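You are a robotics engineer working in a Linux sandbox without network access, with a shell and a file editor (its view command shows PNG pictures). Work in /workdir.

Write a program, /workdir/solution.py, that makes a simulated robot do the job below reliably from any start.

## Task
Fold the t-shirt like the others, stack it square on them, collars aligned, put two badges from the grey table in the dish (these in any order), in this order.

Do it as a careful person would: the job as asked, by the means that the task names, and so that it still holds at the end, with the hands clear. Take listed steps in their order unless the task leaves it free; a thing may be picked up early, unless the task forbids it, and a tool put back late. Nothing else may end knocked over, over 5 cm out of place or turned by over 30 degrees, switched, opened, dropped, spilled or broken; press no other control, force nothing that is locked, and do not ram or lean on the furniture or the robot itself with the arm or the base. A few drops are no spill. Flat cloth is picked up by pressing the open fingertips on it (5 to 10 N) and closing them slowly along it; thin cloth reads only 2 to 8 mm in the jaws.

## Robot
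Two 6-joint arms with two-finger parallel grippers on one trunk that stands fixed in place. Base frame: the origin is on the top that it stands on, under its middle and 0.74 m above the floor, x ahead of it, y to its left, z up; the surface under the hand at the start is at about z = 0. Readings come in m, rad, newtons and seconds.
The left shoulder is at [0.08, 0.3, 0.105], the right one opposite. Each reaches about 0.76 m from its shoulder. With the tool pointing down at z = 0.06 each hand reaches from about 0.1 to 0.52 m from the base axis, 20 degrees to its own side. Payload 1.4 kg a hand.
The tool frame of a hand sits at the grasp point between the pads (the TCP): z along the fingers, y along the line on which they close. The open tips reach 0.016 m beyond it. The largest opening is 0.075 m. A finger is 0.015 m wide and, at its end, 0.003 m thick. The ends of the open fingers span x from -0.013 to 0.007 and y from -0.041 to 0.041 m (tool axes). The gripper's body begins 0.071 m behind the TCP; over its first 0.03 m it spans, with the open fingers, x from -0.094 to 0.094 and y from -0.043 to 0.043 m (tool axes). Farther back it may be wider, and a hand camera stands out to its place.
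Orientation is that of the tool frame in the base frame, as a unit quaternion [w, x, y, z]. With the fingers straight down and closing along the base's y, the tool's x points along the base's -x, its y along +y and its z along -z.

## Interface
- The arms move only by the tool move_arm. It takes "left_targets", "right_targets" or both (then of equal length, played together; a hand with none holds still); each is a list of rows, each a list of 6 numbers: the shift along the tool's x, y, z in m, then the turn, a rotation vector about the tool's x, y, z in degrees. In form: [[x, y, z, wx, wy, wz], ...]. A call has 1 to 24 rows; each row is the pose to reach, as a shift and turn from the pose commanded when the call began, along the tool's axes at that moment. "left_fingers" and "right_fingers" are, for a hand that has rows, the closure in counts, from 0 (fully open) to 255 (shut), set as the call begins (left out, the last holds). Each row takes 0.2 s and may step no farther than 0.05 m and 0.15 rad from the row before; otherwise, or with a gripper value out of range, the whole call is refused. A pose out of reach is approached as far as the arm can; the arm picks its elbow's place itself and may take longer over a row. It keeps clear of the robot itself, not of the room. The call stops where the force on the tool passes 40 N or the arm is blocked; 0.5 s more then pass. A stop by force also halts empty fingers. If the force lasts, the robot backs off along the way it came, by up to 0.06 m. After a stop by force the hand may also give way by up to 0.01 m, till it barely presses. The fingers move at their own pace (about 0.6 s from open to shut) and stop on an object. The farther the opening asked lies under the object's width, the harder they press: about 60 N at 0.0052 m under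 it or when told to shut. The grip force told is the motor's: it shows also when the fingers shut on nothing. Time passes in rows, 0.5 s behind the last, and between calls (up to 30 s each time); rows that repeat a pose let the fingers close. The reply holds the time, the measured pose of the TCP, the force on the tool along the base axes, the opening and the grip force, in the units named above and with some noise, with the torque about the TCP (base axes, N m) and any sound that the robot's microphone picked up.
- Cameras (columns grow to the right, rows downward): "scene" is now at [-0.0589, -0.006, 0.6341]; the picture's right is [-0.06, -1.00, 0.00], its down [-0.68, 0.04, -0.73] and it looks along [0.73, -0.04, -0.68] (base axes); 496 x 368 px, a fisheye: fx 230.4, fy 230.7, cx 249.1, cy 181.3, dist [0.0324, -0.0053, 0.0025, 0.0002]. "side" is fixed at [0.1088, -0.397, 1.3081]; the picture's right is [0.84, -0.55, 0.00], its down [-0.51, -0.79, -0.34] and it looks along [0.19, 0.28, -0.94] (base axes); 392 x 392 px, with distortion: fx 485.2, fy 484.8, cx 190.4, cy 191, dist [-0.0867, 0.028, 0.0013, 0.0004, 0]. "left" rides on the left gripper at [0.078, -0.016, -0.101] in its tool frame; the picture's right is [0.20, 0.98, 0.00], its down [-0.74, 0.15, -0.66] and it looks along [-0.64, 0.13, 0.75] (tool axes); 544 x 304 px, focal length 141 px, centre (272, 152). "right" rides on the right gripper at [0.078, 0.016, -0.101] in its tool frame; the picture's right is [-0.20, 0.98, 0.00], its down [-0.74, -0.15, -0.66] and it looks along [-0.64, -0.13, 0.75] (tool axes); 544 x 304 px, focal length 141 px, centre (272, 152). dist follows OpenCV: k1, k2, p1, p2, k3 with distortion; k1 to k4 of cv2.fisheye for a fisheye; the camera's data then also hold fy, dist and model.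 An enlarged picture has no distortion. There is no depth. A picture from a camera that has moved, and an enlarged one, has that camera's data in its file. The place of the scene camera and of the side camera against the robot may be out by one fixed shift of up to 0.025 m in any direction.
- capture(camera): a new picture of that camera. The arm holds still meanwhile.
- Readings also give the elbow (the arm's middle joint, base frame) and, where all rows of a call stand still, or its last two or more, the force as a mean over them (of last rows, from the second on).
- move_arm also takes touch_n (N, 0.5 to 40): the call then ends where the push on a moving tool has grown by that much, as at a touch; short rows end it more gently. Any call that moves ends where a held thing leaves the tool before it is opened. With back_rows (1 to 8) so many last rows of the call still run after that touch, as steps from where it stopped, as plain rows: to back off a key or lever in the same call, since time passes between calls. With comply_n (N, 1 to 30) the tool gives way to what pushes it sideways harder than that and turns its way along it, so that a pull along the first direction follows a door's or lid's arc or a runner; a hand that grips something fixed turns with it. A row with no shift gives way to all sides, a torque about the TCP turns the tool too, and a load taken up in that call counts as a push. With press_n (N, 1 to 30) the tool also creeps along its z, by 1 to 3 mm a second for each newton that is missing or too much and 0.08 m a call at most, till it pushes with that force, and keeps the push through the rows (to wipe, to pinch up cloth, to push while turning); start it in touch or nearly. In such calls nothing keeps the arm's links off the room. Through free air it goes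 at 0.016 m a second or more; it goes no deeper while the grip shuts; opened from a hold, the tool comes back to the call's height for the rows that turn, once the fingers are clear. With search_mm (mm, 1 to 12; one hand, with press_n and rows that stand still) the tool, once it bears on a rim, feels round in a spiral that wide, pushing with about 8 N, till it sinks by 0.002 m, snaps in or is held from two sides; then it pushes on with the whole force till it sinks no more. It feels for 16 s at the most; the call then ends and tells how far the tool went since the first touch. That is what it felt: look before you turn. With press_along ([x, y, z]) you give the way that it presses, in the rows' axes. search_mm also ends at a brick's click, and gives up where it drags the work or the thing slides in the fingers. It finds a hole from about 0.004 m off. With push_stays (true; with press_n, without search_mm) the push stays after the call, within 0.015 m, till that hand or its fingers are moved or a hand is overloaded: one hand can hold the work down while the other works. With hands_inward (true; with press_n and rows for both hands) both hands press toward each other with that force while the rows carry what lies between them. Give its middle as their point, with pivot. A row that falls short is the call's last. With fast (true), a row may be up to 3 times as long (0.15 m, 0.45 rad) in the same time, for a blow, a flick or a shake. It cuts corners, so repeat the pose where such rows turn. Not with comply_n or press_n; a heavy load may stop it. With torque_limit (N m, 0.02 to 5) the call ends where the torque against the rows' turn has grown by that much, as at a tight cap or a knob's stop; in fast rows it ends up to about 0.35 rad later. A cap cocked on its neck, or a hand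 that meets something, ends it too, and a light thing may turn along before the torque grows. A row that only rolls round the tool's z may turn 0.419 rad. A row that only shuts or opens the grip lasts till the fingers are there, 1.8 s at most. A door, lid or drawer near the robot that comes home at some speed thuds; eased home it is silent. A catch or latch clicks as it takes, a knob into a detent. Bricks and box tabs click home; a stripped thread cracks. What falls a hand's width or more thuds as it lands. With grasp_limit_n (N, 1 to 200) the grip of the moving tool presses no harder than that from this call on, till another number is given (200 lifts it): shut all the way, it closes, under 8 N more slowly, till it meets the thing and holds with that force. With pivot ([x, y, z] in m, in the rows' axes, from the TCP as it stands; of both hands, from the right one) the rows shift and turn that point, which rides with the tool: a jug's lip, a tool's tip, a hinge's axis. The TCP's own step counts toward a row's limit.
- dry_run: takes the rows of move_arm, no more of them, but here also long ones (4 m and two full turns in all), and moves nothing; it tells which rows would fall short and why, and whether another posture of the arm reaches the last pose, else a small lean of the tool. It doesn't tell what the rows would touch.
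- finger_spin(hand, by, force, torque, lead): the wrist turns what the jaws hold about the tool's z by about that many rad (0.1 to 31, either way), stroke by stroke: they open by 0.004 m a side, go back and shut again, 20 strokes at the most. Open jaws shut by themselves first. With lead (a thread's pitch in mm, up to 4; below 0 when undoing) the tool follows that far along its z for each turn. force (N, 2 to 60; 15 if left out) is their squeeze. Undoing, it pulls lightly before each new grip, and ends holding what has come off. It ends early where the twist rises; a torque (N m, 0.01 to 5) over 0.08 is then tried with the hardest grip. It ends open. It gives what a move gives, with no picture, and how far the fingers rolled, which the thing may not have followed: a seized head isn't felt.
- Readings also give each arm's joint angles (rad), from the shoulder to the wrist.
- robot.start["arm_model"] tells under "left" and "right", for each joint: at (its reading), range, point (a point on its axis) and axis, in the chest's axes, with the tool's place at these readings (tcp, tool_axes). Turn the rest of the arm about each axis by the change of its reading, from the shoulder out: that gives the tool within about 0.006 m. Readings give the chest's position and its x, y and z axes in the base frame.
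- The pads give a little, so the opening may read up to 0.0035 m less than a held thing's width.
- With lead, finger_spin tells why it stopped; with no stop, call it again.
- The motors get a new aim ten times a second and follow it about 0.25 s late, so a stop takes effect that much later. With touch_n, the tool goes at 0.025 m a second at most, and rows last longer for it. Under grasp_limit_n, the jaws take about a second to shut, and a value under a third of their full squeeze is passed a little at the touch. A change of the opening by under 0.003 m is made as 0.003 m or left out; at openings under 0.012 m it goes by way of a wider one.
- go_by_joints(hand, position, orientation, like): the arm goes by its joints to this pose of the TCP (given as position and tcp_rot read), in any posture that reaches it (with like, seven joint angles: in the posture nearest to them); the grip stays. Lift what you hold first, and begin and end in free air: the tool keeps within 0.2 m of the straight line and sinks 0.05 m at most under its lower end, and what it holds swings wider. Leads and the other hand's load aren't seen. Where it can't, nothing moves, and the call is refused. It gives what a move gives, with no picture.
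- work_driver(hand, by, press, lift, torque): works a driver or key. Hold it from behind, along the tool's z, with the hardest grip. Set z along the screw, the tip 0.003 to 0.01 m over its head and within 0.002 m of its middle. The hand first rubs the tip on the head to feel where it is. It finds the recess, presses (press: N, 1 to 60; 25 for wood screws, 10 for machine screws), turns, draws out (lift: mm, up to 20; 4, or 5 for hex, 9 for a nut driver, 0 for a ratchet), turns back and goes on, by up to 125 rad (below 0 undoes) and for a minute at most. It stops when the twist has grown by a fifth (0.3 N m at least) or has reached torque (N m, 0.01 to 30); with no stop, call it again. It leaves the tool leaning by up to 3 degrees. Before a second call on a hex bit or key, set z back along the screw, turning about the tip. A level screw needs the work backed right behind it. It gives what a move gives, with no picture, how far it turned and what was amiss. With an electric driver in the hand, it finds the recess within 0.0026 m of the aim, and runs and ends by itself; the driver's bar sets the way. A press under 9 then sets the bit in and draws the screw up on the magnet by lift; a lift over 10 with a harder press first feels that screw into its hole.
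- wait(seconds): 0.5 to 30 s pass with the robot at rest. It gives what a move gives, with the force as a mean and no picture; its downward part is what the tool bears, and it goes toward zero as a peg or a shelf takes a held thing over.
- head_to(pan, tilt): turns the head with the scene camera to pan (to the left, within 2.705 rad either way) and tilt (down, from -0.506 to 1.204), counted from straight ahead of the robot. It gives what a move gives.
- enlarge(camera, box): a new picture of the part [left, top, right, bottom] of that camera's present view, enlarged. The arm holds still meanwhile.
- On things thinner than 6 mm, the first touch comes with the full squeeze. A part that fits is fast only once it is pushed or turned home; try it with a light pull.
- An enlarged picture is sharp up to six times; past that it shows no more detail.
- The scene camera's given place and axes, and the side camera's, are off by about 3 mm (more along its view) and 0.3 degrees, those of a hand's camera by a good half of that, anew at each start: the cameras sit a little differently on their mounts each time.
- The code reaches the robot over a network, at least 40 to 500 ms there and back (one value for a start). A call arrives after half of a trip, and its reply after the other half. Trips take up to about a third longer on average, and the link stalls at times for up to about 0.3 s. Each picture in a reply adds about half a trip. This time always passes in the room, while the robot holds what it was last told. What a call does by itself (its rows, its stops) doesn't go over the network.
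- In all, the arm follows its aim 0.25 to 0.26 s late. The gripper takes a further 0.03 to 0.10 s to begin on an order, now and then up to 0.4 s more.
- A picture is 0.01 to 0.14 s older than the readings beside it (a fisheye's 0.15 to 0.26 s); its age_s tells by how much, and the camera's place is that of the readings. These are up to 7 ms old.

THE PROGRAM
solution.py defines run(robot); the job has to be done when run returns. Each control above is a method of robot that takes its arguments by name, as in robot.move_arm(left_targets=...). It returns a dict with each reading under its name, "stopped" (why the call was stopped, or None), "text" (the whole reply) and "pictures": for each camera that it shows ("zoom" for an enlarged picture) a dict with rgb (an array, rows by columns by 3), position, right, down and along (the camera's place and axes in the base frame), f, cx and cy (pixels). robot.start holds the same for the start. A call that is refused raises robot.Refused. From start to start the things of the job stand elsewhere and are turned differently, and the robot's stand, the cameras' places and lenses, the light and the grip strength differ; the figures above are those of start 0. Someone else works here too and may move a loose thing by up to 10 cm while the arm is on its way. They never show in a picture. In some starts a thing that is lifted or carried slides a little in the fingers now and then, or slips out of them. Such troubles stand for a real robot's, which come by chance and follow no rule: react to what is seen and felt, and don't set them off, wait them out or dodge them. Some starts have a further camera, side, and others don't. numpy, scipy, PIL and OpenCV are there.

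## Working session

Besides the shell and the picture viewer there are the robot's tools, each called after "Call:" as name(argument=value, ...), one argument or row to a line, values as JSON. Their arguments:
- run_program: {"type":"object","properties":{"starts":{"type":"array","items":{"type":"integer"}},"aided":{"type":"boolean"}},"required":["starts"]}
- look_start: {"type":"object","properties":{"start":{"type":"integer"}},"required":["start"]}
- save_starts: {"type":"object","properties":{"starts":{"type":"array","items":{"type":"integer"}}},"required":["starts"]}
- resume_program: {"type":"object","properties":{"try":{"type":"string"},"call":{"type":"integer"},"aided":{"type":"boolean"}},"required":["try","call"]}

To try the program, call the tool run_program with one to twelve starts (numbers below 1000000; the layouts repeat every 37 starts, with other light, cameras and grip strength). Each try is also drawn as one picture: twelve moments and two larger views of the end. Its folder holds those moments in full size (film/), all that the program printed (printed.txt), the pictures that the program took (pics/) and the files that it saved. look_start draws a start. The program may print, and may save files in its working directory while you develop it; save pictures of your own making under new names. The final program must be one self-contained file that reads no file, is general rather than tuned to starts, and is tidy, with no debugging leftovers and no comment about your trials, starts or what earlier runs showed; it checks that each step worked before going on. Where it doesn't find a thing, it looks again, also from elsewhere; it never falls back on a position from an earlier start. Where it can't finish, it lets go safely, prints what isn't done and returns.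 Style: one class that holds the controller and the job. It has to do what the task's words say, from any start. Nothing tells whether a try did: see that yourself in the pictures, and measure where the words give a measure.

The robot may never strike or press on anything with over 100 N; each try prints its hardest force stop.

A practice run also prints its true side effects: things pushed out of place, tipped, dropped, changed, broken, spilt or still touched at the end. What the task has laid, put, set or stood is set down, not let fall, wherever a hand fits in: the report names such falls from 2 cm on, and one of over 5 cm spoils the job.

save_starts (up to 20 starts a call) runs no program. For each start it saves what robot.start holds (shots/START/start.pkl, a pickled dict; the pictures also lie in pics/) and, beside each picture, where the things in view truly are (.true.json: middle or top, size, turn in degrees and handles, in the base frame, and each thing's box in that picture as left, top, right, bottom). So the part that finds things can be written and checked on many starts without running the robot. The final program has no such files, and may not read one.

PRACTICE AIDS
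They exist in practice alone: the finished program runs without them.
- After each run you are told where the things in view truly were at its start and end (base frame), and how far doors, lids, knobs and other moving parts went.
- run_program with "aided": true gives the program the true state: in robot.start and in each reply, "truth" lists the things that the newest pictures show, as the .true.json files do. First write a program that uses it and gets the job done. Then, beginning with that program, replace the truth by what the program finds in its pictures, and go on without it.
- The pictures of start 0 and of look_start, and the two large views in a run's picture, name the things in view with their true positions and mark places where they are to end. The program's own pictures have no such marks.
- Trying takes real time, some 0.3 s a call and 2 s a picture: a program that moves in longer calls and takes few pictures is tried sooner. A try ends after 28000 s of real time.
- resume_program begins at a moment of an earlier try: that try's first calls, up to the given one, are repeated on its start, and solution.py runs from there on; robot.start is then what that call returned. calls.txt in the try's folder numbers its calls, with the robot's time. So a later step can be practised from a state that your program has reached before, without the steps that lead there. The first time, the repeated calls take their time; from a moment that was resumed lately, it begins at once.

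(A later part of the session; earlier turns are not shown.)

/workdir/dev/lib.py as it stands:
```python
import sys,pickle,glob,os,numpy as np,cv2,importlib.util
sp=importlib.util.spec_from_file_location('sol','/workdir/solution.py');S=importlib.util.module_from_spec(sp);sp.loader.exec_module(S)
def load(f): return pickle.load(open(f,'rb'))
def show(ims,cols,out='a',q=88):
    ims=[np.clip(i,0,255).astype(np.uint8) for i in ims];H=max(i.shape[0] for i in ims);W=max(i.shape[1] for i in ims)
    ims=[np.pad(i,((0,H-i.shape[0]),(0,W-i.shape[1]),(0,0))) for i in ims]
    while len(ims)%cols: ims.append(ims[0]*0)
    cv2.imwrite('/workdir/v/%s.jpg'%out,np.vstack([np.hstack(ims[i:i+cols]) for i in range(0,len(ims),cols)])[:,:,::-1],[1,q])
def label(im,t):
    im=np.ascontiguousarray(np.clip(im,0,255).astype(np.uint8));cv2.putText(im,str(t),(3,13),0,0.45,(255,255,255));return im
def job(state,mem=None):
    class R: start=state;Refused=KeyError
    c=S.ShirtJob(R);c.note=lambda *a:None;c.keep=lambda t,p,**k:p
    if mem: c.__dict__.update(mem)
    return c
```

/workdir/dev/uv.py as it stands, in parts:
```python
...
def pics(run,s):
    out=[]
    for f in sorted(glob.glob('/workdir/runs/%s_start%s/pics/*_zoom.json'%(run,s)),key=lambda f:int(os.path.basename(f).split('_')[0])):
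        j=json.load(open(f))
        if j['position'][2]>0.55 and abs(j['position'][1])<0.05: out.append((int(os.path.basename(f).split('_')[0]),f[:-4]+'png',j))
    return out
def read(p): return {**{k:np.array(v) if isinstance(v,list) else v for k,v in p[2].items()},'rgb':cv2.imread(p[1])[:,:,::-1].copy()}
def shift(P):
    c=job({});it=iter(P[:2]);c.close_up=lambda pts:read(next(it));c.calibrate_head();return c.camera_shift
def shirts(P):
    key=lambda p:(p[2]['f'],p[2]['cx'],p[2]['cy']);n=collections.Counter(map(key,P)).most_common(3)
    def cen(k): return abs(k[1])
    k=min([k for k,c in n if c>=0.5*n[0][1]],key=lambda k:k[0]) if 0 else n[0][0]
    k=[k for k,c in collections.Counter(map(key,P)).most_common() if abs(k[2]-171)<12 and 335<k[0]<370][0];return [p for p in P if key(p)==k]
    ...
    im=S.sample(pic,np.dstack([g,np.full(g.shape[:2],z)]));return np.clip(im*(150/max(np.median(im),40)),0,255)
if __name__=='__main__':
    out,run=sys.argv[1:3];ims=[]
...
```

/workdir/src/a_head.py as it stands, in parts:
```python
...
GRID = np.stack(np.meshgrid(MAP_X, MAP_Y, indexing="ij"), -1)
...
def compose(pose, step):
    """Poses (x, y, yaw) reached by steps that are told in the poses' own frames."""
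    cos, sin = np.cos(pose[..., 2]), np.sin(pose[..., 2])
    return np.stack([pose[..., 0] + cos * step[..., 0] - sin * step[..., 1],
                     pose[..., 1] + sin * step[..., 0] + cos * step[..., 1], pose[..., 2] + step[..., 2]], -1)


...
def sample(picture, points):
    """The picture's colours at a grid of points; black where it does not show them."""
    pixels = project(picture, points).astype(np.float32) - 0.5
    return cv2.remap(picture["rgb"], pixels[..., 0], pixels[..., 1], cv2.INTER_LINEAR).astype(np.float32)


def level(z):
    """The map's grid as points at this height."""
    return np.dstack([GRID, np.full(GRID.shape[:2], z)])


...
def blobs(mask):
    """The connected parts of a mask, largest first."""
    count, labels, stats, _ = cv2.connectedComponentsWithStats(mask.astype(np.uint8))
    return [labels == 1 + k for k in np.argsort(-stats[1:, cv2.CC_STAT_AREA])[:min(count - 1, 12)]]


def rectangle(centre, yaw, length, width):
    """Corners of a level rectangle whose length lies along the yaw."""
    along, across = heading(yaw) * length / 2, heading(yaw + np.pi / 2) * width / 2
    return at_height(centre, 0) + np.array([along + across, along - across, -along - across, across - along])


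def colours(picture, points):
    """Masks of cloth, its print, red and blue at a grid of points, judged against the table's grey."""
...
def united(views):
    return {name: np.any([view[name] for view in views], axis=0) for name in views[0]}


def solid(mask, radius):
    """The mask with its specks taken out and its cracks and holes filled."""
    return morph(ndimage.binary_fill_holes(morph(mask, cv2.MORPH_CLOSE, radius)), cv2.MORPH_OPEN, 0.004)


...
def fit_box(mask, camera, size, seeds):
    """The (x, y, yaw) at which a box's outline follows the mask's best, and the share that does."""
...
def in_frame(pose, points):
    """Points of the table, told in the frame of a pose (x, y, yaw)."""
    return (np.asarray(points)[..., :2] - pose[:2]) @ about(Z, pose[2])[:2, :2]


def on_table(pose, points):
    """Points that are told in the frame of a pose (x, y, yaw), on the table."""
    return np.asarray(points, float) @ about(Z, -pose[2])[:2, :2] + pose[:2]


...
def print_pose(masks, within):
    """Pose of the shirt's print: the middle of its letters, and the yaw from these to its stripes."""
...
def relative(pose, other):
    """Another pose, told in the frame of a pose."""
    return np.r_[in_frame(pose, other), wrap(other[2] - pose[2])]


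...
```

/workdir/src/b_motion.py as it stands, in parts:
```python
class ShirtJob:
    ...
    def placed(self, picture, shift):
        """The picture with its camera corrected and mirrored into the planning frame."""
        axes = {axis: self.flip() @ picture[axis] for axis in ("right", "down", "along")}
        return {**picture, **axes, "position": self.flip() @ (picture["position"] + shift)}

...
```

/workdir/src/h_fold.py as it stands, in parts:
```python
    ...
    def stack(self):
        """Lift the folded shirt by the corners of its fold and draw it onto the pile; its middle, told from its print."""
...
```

View /workdir/v/a.jpg

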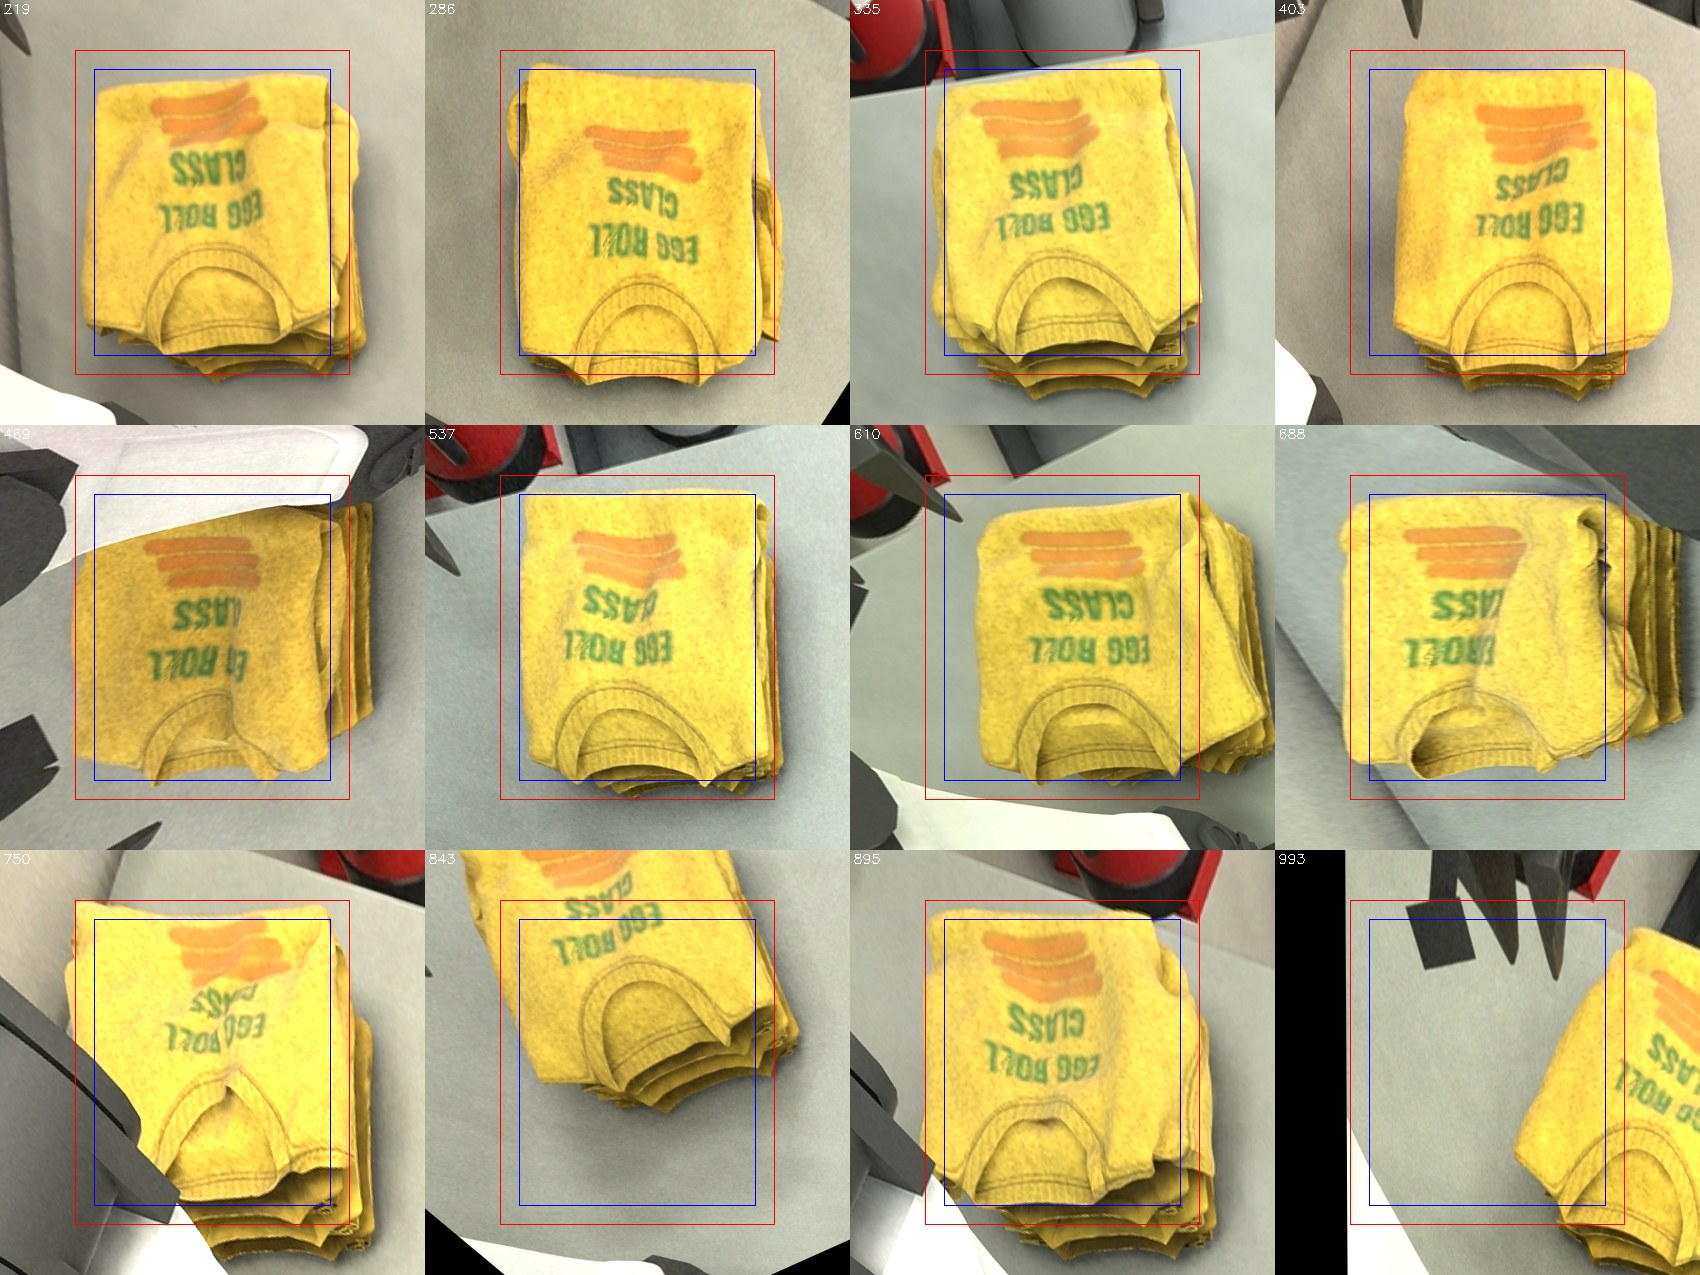

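View /workdir/v/b.jpg

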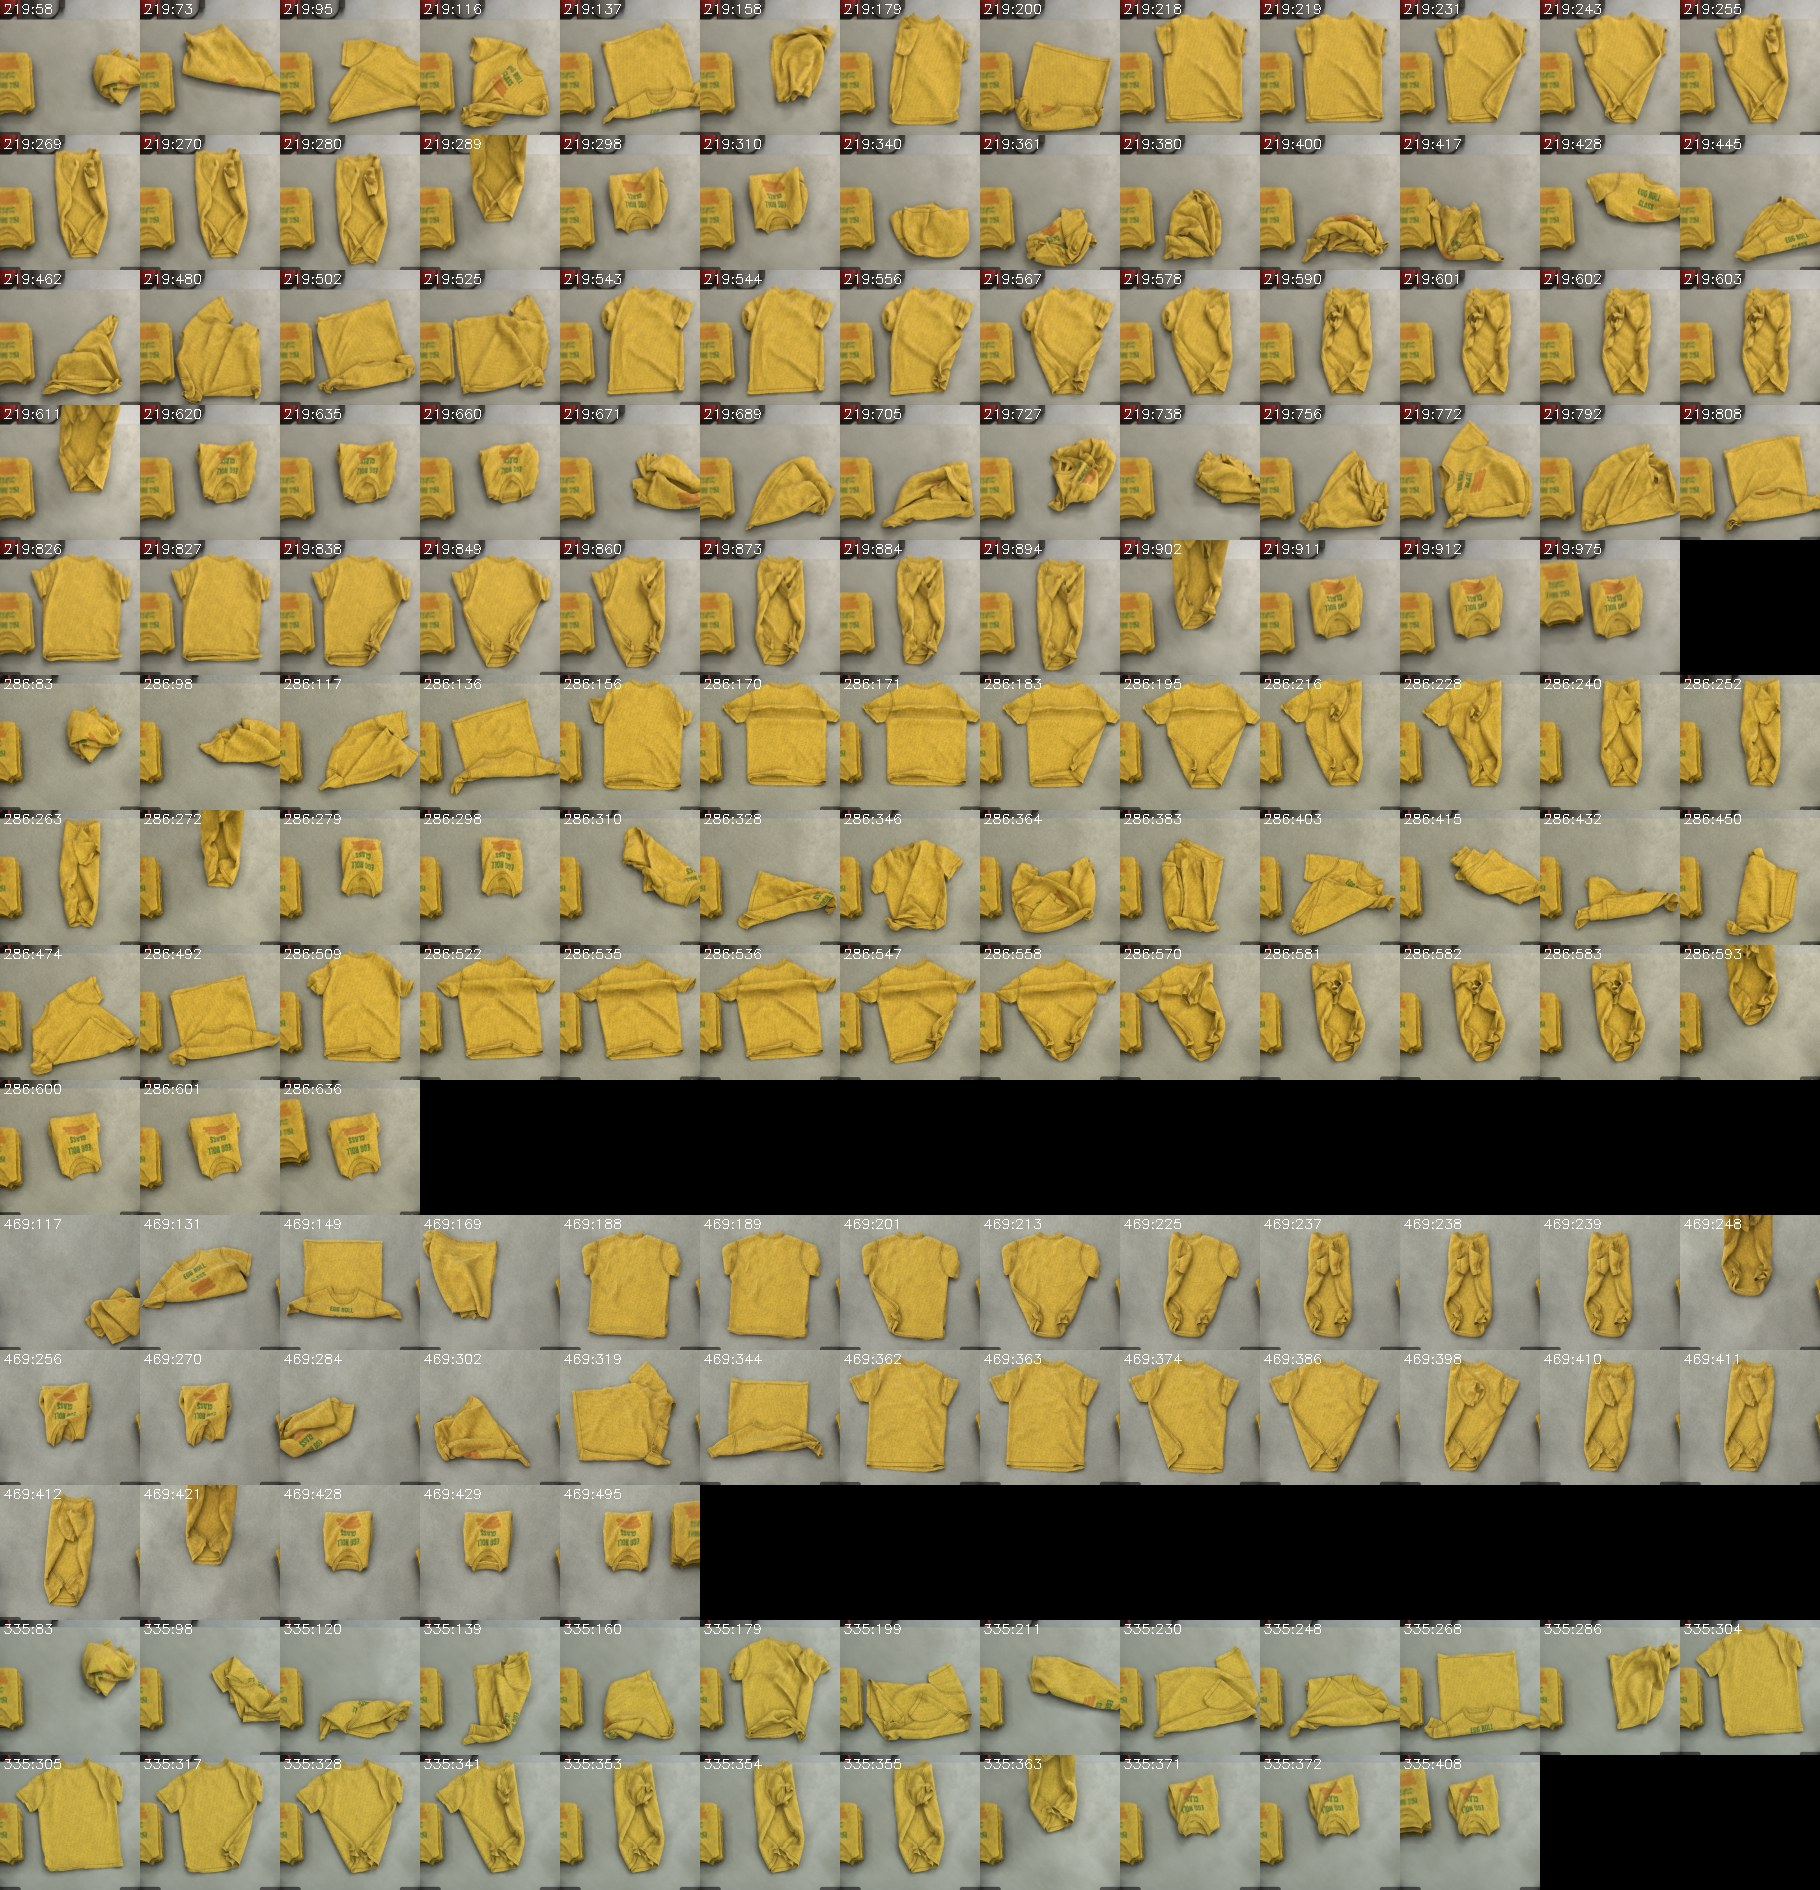

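```bash
cd /workdir/dev && python3 - <<'EOF'
from uv import *
print(cv2.imread('../runs/065_start895/film.png').shape)
for s in (403,610,843,993,895,688,750):
    P=pics('065',s);last=shirts(P)[-1][0]
    print(s,[(p[0],round(p[2]['f'])) for p in P if p[0]>last][:14])
EOF
```

```text
(1000, 1280, 3)
403 [(320, 690), (321, 690), (330, 638), (339, 603), (340, 229), (341, 1146), (342, 1372), (343, 229), (344, 1146), (345, 1372), (358, 229), (359, 688), (360, 1372), (372, 229)]
610 [(280, 660), (281, 660), (290, 564), (298, 558), (300, 558), (302, 300), (303, 1297), (305, 1406), (316, 300), (317, 1293), (318, 1406), (319, 300), (320, 1293), (321, 1406)]
843 [(326, 688), (327, 688), (336, 589), (337, 261), (339, 261), (341, 261), (342, 1393), (343, 1501), (346, 261), (347, 1359), (348, 1532), (350, 261), (352, 261), (354, 261)]
993 [(397, 664), (398, 664), (407, 548), (409, 548), (411, 318), (412, 1526), (413, 1361), (424, 318), (425, 1337), (427, 1526), (428, 318), (429, 1337), (430, 1526), (442, 318)]
895 [(290, 647), (291, 647), (300, 511), (302, 511), (304, 376), (305, 1673), (307, 1506), (318, 376), (319, 1673), (320, 1506), (321, 376), (322, 1673), (323, 1506), (334, 376)]
688 [(360, 636), (362, 636), (364, 636), (367, 636), (375, 602), (378, 602), (386, 407), (388, 407), (397, 468), (399, 468), (407, 395), (409, 395), (411, 373), (412, 1628)]
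750 [(355, 681), (356, 681), (365, 500), (367, 500), (369, 343), (370, 1599), (371, 1455), (383, 343), (384, 1599), (385, 1455), (386, 343), (387, 1599), (388, 1455), (400, 343)]
```

View /workdir/runs/065_start895/film.png

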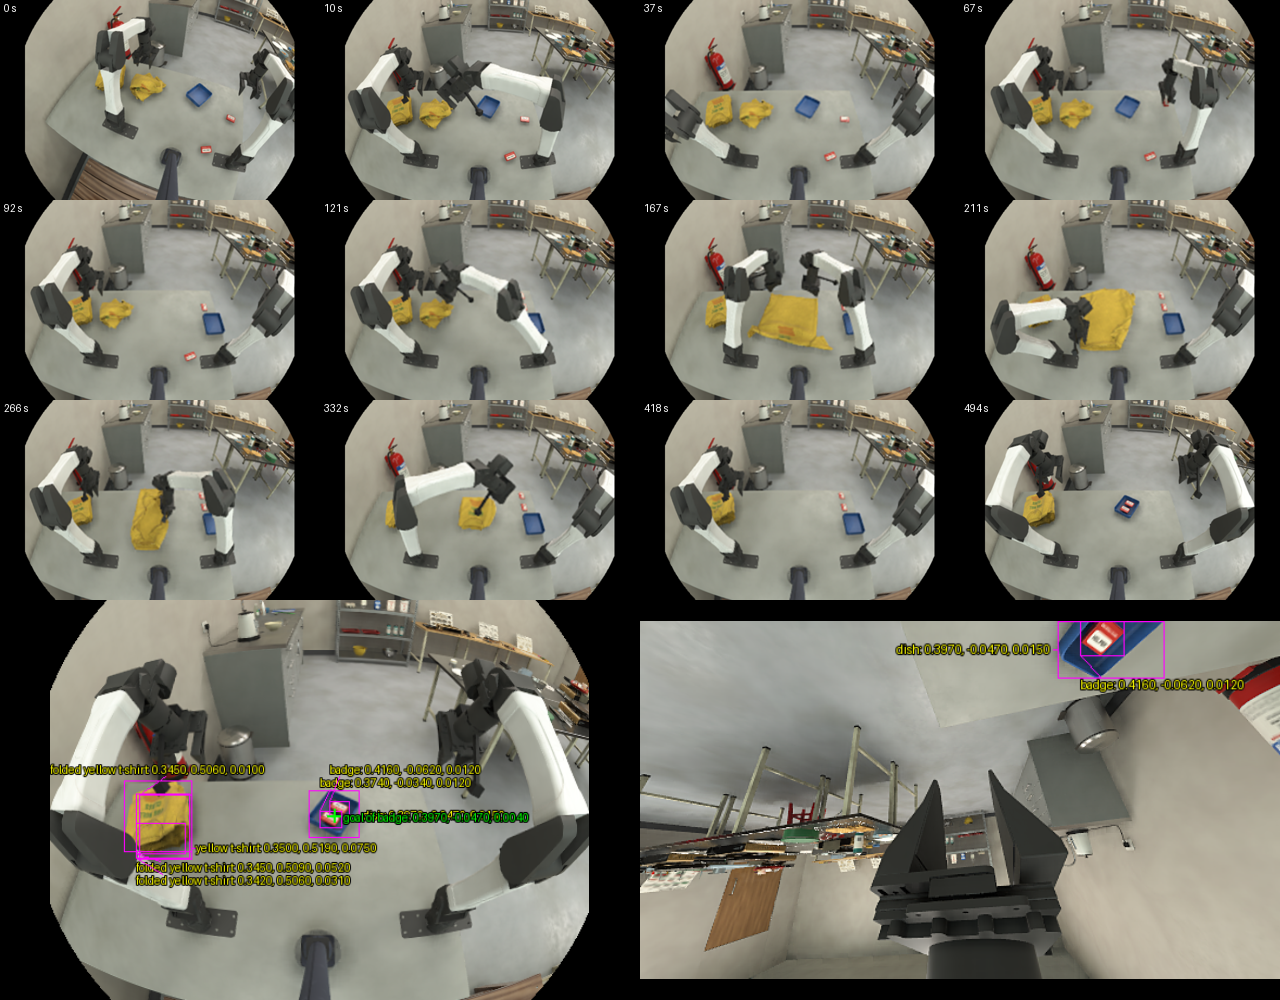

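```bash
cd /workdir/dev && cat > tp2.py <<'EOF'
from uv import *
PL={403:[0.313,0.241,114],610:[0.296,0.322,64],843:[0.287,0.258,66],993:[0.332,0.398,117],895:[0.345,0.509,110]}
N={403:339,610:298,843:336,993:407}
r=0.0008;g=np.stack(np.meshgrid(np.arange(0.17,-0.17,-r),np.arange(0.17,-0.17,-r),indexing='ij'),-1)
def get(s,n):
    P=pics('065',s);pic=read([q for q in P if q[0]==n][0]);pic['position']=pic['position']+shift(P);return pic
def draw(pic,pose,z,t):
    w=S.on_table(pose,g.reshape(-1,2)).reshape(g.shape)
    im=S.sample(pic,np.dstack([w,np.full(g.shape[:2],z)]));im=label(im*(150/max(np.median(im),40)),t)
    for m,c in((0,(0,0,255)),(0.015,(255,0,0)),(0.025,(255,255,255))):
        cv2.rectangle(im,(int((0.17-0.0945-m)/r),int((0.17-0.1145-m)/r)),(int((0.17+0.0945+m)/r),int((0.17+0.1145+m)/r)),c,1)
    return im
pose=lambda s:np.array([*PL[s][:2],np.radians(PL[s][2]-90)])
ims=[draw(get(s,n),pose(s),0.074,s) for s,n in N.items()]
a,b=get(895,290),get(895,300)
mark=lambda p:S.print_pose(S.colours(p,S.level(0.082)),S.GRID[...,1]>0.1)
pa=S.compose(mark(a),S.relative(mark(b),pose(895)));print(pa)
for z in (0.074,0.06): ims+=[draw(a,pa,z,'895 first %.3f'%z),draw(b,pose(895),z,'895 last %.3f'%z)]
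show(ims,4,'a')
EOF
python3 tp2.py
```

```text
[ 0.38379102  0.27377083 -0.03048318]
```

View /workdir/v/a.jpg

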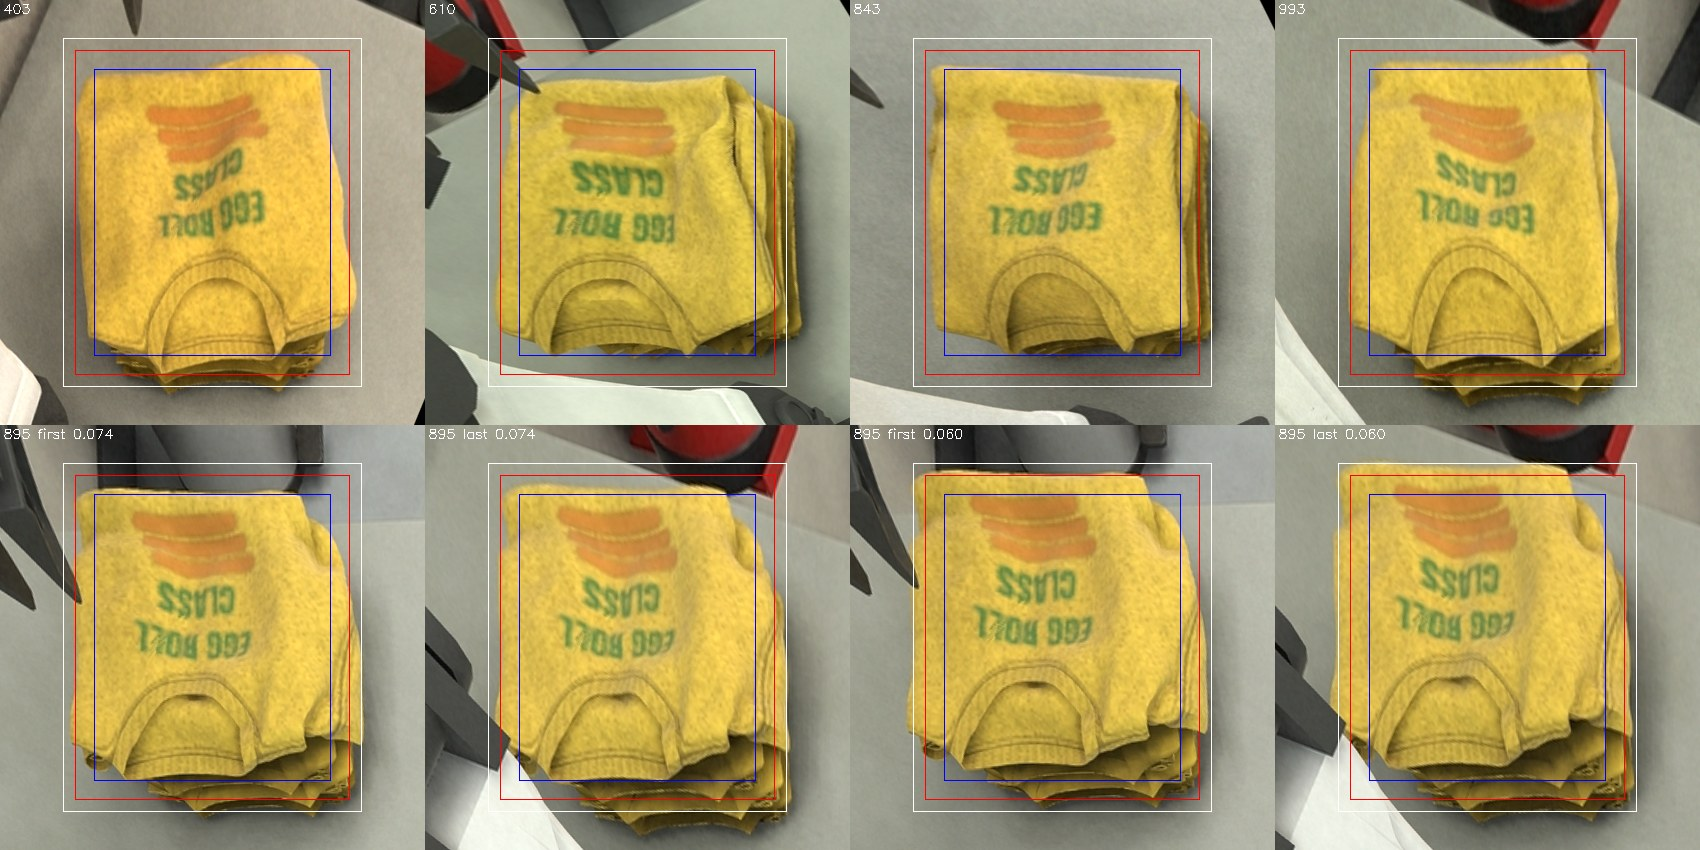

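```bash
cd /workdir/dev && cat > tq.py <<'EOF'
# outline of the stacked shirt right after stacking, in the frame of the pile as the program saw it
from uv import *
from multiprocessing import Pool
r=0.002
g=np.stack(np.meshgrid(np.arange(0.16,-0.16,-r),np.arange(0.16,-0.16,-r),indexing='ij'),-1)
def one(a):
    run,s=a
    P=pics(run,s);sh=shift(P);last=shirts(P)[-1][0];m=-1 if s%37 in(21,25,26) else 1
    c=job({});c.mirror=m
    def get(p):
        pic=read(p);return c.placed(pic,sh)
    before=[p for p in P if p[0]<last];after=[p for p in P if p[0]>last]
    A=get(after[0]);B=[get(p) for p in before[-3:] if abs(p[2]['f']-after[0][2]['f'])<120 and p[2]['f']>480]
    c.table_far=0.6
    M=S.united([S.colours(b,S.level(0)) for b in B[-1:]]);cl=S.solid(M['cloth'],0.004)
    pile=S.fit_box(cl,A['position'],S.PILE,[np.array([x,y,t]) for x in(0.38,0.41) for y in(0.22,0.26,0.3) for t in(-0.15,0.1)])
    AA=[get(p) for p in after[:3] if p[2]['f']==after[0][2]['f'] and p[0]-after[0][0]<3]
    pickle.dump((AA,pile),open('/tmp/st_%s_%s.pkl'%a,'wb'));return a,pile
if __name__=='__main__':
    L=[('065',s) for s in(219,286,335,403,469,537,610,688,750,843,895,993)]+[('064',s) for s in(152,211,254,268,307,346,386,419,464,502,518)]
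    for a in L:
        try: print(*one(a))
        except Exception as e: print(a,repr(e))
EOF
time python3 tq.py
```

```text
('065', 219) (array([0.37866766, 0.19988748, 0.11084784]), 1.0)
('065', 286) (array([0.38419071, 0.25910667, 0.12194563]), 0.95)
('065', 335) (array([0.40596735, 0.24735736, 0.12000321]), 0.9)
('065', 403) (array([0.40016828, 0.23738639, 0.21519429]), 0.9)
('065', 469) (array([ 0.39998815,  0.25292636, -0.08902134]), 0.875)
('065', 537) (array([0.40471433, 0.25922963, 0.12142231]), 0.975)
('065', 610) (array([ 0.37620483,  0.25983596, -0.09366387]), 1.0)
('065', 688) (array([ 0.35735953,  0.26417428, -0.78982462]), 0.35)
('065', 750) (array([0.41010984, 0.25943812, 0.06699151]), 0.975)
('065', 843) (array([ 0.38836167,  0.22965149, -0.05124707]), 0.975)
('065', 895) (array([ 0.387203  ,  0.27544651, -0.02088201]), 1.0)
('065', 993) (array([0.37488028, 0.24381918, 0.07981453]), 0.975)
('064', 152) (array([ 0.38880906,  0.30771289, -0.06526074]), 0.975)
('064', 211) (array([ 0.33306969,  0.2623867 , -1.05824951]), 0.475)
('064', 254) (array([0.38702143, 0.2610473 , 0.00453853]), 1.0)
('064', 268) (array([0.40034175, 0.23519367, 0.10460028]), 0.9)
('064', 307) (array([0.37682294, 0.24315635, 0.12336229]), 1.0)
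('064', 346) (array([ 0.36725744,  0.28039925, -0.95619776]), 0.575)
('064', 386) (array([0.37357868, 0.27160026, 0.13157701]), 1.0)
('064', 419) (array([0.39144562, 0.2608452 , 0.09664825]), 0.975)
('064', 464) (array([0.38087947, 0.25027948, 0.17730813]), 1.0)
('064', 502) (array([ 0.33951585,  0.26214467, -1.02885577]), 0.5)
('064', 518) (array([0.39349922, 0.2630225 , 0.04186395]), 1.0)
real	0m7.454s
user	0m6.616s
sys	0m0.452s
```

```bash
cd /workdir/dev && sed -i "s/for b in B\[-1:\]\])/for b in B if b['f']==B[-1]['f']])/" tq.py && python3 tq.py | awk '{print $2,$NF}' | tr '\n' ' ' && cat > tr.py <<'EOF'
from uv import *
L=[('065',s) for s in(219,286,335,403,469,537,610,688,750,843,895,993)]+[('064',s) for s in(152,211,254,268,307,346,386,419,464,502,518)]
r=0.001;g=np.stack(np.meshgrid(np.arange(0.15,-0.15,-r),np.arange(0.15,-0.15,-r),indexing='ij'),-1)
ims=[]
for a in L:
    AA,(pile,q)=load('/tmp/st_%s_%s.pkl'%a);pic=AA[-1]
    out={}
    for z in (0.066,0.082):
        P=S.level(z);M=S.colours(pic,P);red=S.sample(pic,P)[...,0];loc=S.in_frame(pile,S.GRID)
        core=(np.abs(loc)<0.07).all(-1)&M['cloth']
        lit=S.solid(M['cloth']&(red>0.78*np.median(red[core])),0.004)&(np.abs(loc)<0.16).all(-1)
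        lit=S.blobs(lit)[0];out[z]=loc[lit]
    lo,hi=out[0.066],out[0.082]
    right,left,near,far=-lo[:,1].min(),hi[:,1].max(),-lo[:,0].min(),hi[:,0].max()
    print(a,'q%.2f'%q,'right %.0f left %.0f width %.0f | near %.0f far %.0f'%tuple(1000*np.array([right,left,right+left,near,far])),'area beyond 110: r %.1f l %.1f'%((lo[:,1]<-0.11).sum()*0.04,(hi[:,1]>0.11).sum()*0.04))
    w=S.on_table(pile,g.reshape(-1,2)).reshape(g.shape)
    im=S.sample(pic,np.dstack([w,np.full(g.shape[:2],0.074)]));im=label(im*(150/max(np.median(im),40)),'%s r%.0f l%.0f'%(a[1],1000*right,1000*left))
    for m,c in((0,(0,0,255)),(0.015,(255,0,0))):
        cv2.rectangle(im,(int((0.15-0.0945-m)/r),int((0.15-0.1145-m)/r)),(int((0.15+0.0945+m)/r),int((0.15+0.1145+m)/r)),c,1)
    ims.append(im)
show(ims,6,'a')
EOF
python3 tr.py
```

```text
219) 1.0) 286) 0.95) 335) 0.9) 403) 0.9) 469) 0.875) 537) 0.975) 610) 1.0) 688) 0.975) 750) 0.975) 843) 0.975) 895) 1.0) 993) 0.975) 152) 0.975) 211) 0.825) 254) 1.0) 268) 0.9) 307) 1.0) 346) 0.975) 386) 1.0) 419) 0.975) 464) 1.0) 502) 0.9) 518) 1.0) ('065', 219) q1.00 right 103 left 113 width 216 | near 107 far 102 area beyond 110: r 0.0 l 1.4
('065', 286) q0.95 right 126 left 90 width 216 | near 133 far 112 area beyond 110: r 15.7 l 0.0
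('065', 335) q0.90 right 109 left 98 width 207 | near 110 far 107 area beyond 110: r 0.0 l 0.0
('065', 403) q0.90 right 118 left 103 width 221 | near 120 far 118 area beyond 110: r 4.4 l 0.0
('065', 469) q0.88 right 114 left 98 width 212 | near 111 far 107 area beyond 110: r 1.0 l 0.0
('065', 537) q0.97 right 102 left 88 width 190 | near 115 far 111 area beyond 110: r 0.0 l 0.0
('065', 610) q1.00 right 111 left 102 width 214 | near 112 far 101 area beyond 110: r 0.3 l 0.0
('065', 688) q0.97 right 111 left 43 width 154 | near 109 far 69 area beyond 110: r 0.3 l 0.0
('065', 750) q0.97 right 117 left 101 width 218 | near 104 far 110 area beyond 110: r 3.6 l 0.0
('065', 843) q0.97 right 102 left 97 width 199 | near 104 far 113 area beyond 110: r 0.0 l 0.0
('065', 895) q1.00 right 117 left 105 width 222 | near 111 far 106 area beyond 110: r 5.7 l 0.0
('065', 993) q0.97 right 102 left 107 width 209 | near 119 far 110 area beyond 110: r 0.0 l 0.0
('064', 152) q0.97 right 113 left 105 width 218 | near 121 far 105 area beyond 110: r 0.5 l 0.0
('064', 211) q0.82 right 114 left 29 width 143 | near 116 far 38 area beyond 110: r 1.6 l 0.0
('064', 254) q1.00 right 107 left 101 width 207 | near 123 far 113 area beyond 110: r 0.0 l 0.0
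('064', 268) q0.90 right 109 left 95 width 204 | near 106 far 112 area beyond 110: r 0.0 l 0.0
('064', 307) q1.00 right 119 left 107 width 226 | near 106 far 112 area beyond 110: r 6.4 l 0.0
('064', 346) q0.97 right 105 left 54 width 159 | near 108 far 43 area beyond 110: r 0.0 l 0.0
('064', 386) q1.00 right 111 left 105 width 215 | near 119 far 102 area beyond 110: r 0.2 l 0.0
('064', 419) q0.97 right 99 left 101 width 200 | near 105 far 106 area beyond 110: r 0.0 l 0.0
('064', 464) q1.00 right 116 left 100 width 216 | near 136 far 111 area beyond 110: r 2.1 l 0.0
('064', 502) q0.90 right 115 left 33 width 147 | near 110 far 47 area beyond 110: r 2.4 l 0.0
('064', 518) q1.00 right 105 left 97 width 201 | near 114 far 106 area beyond 110: r 0.0 l 0.0
```

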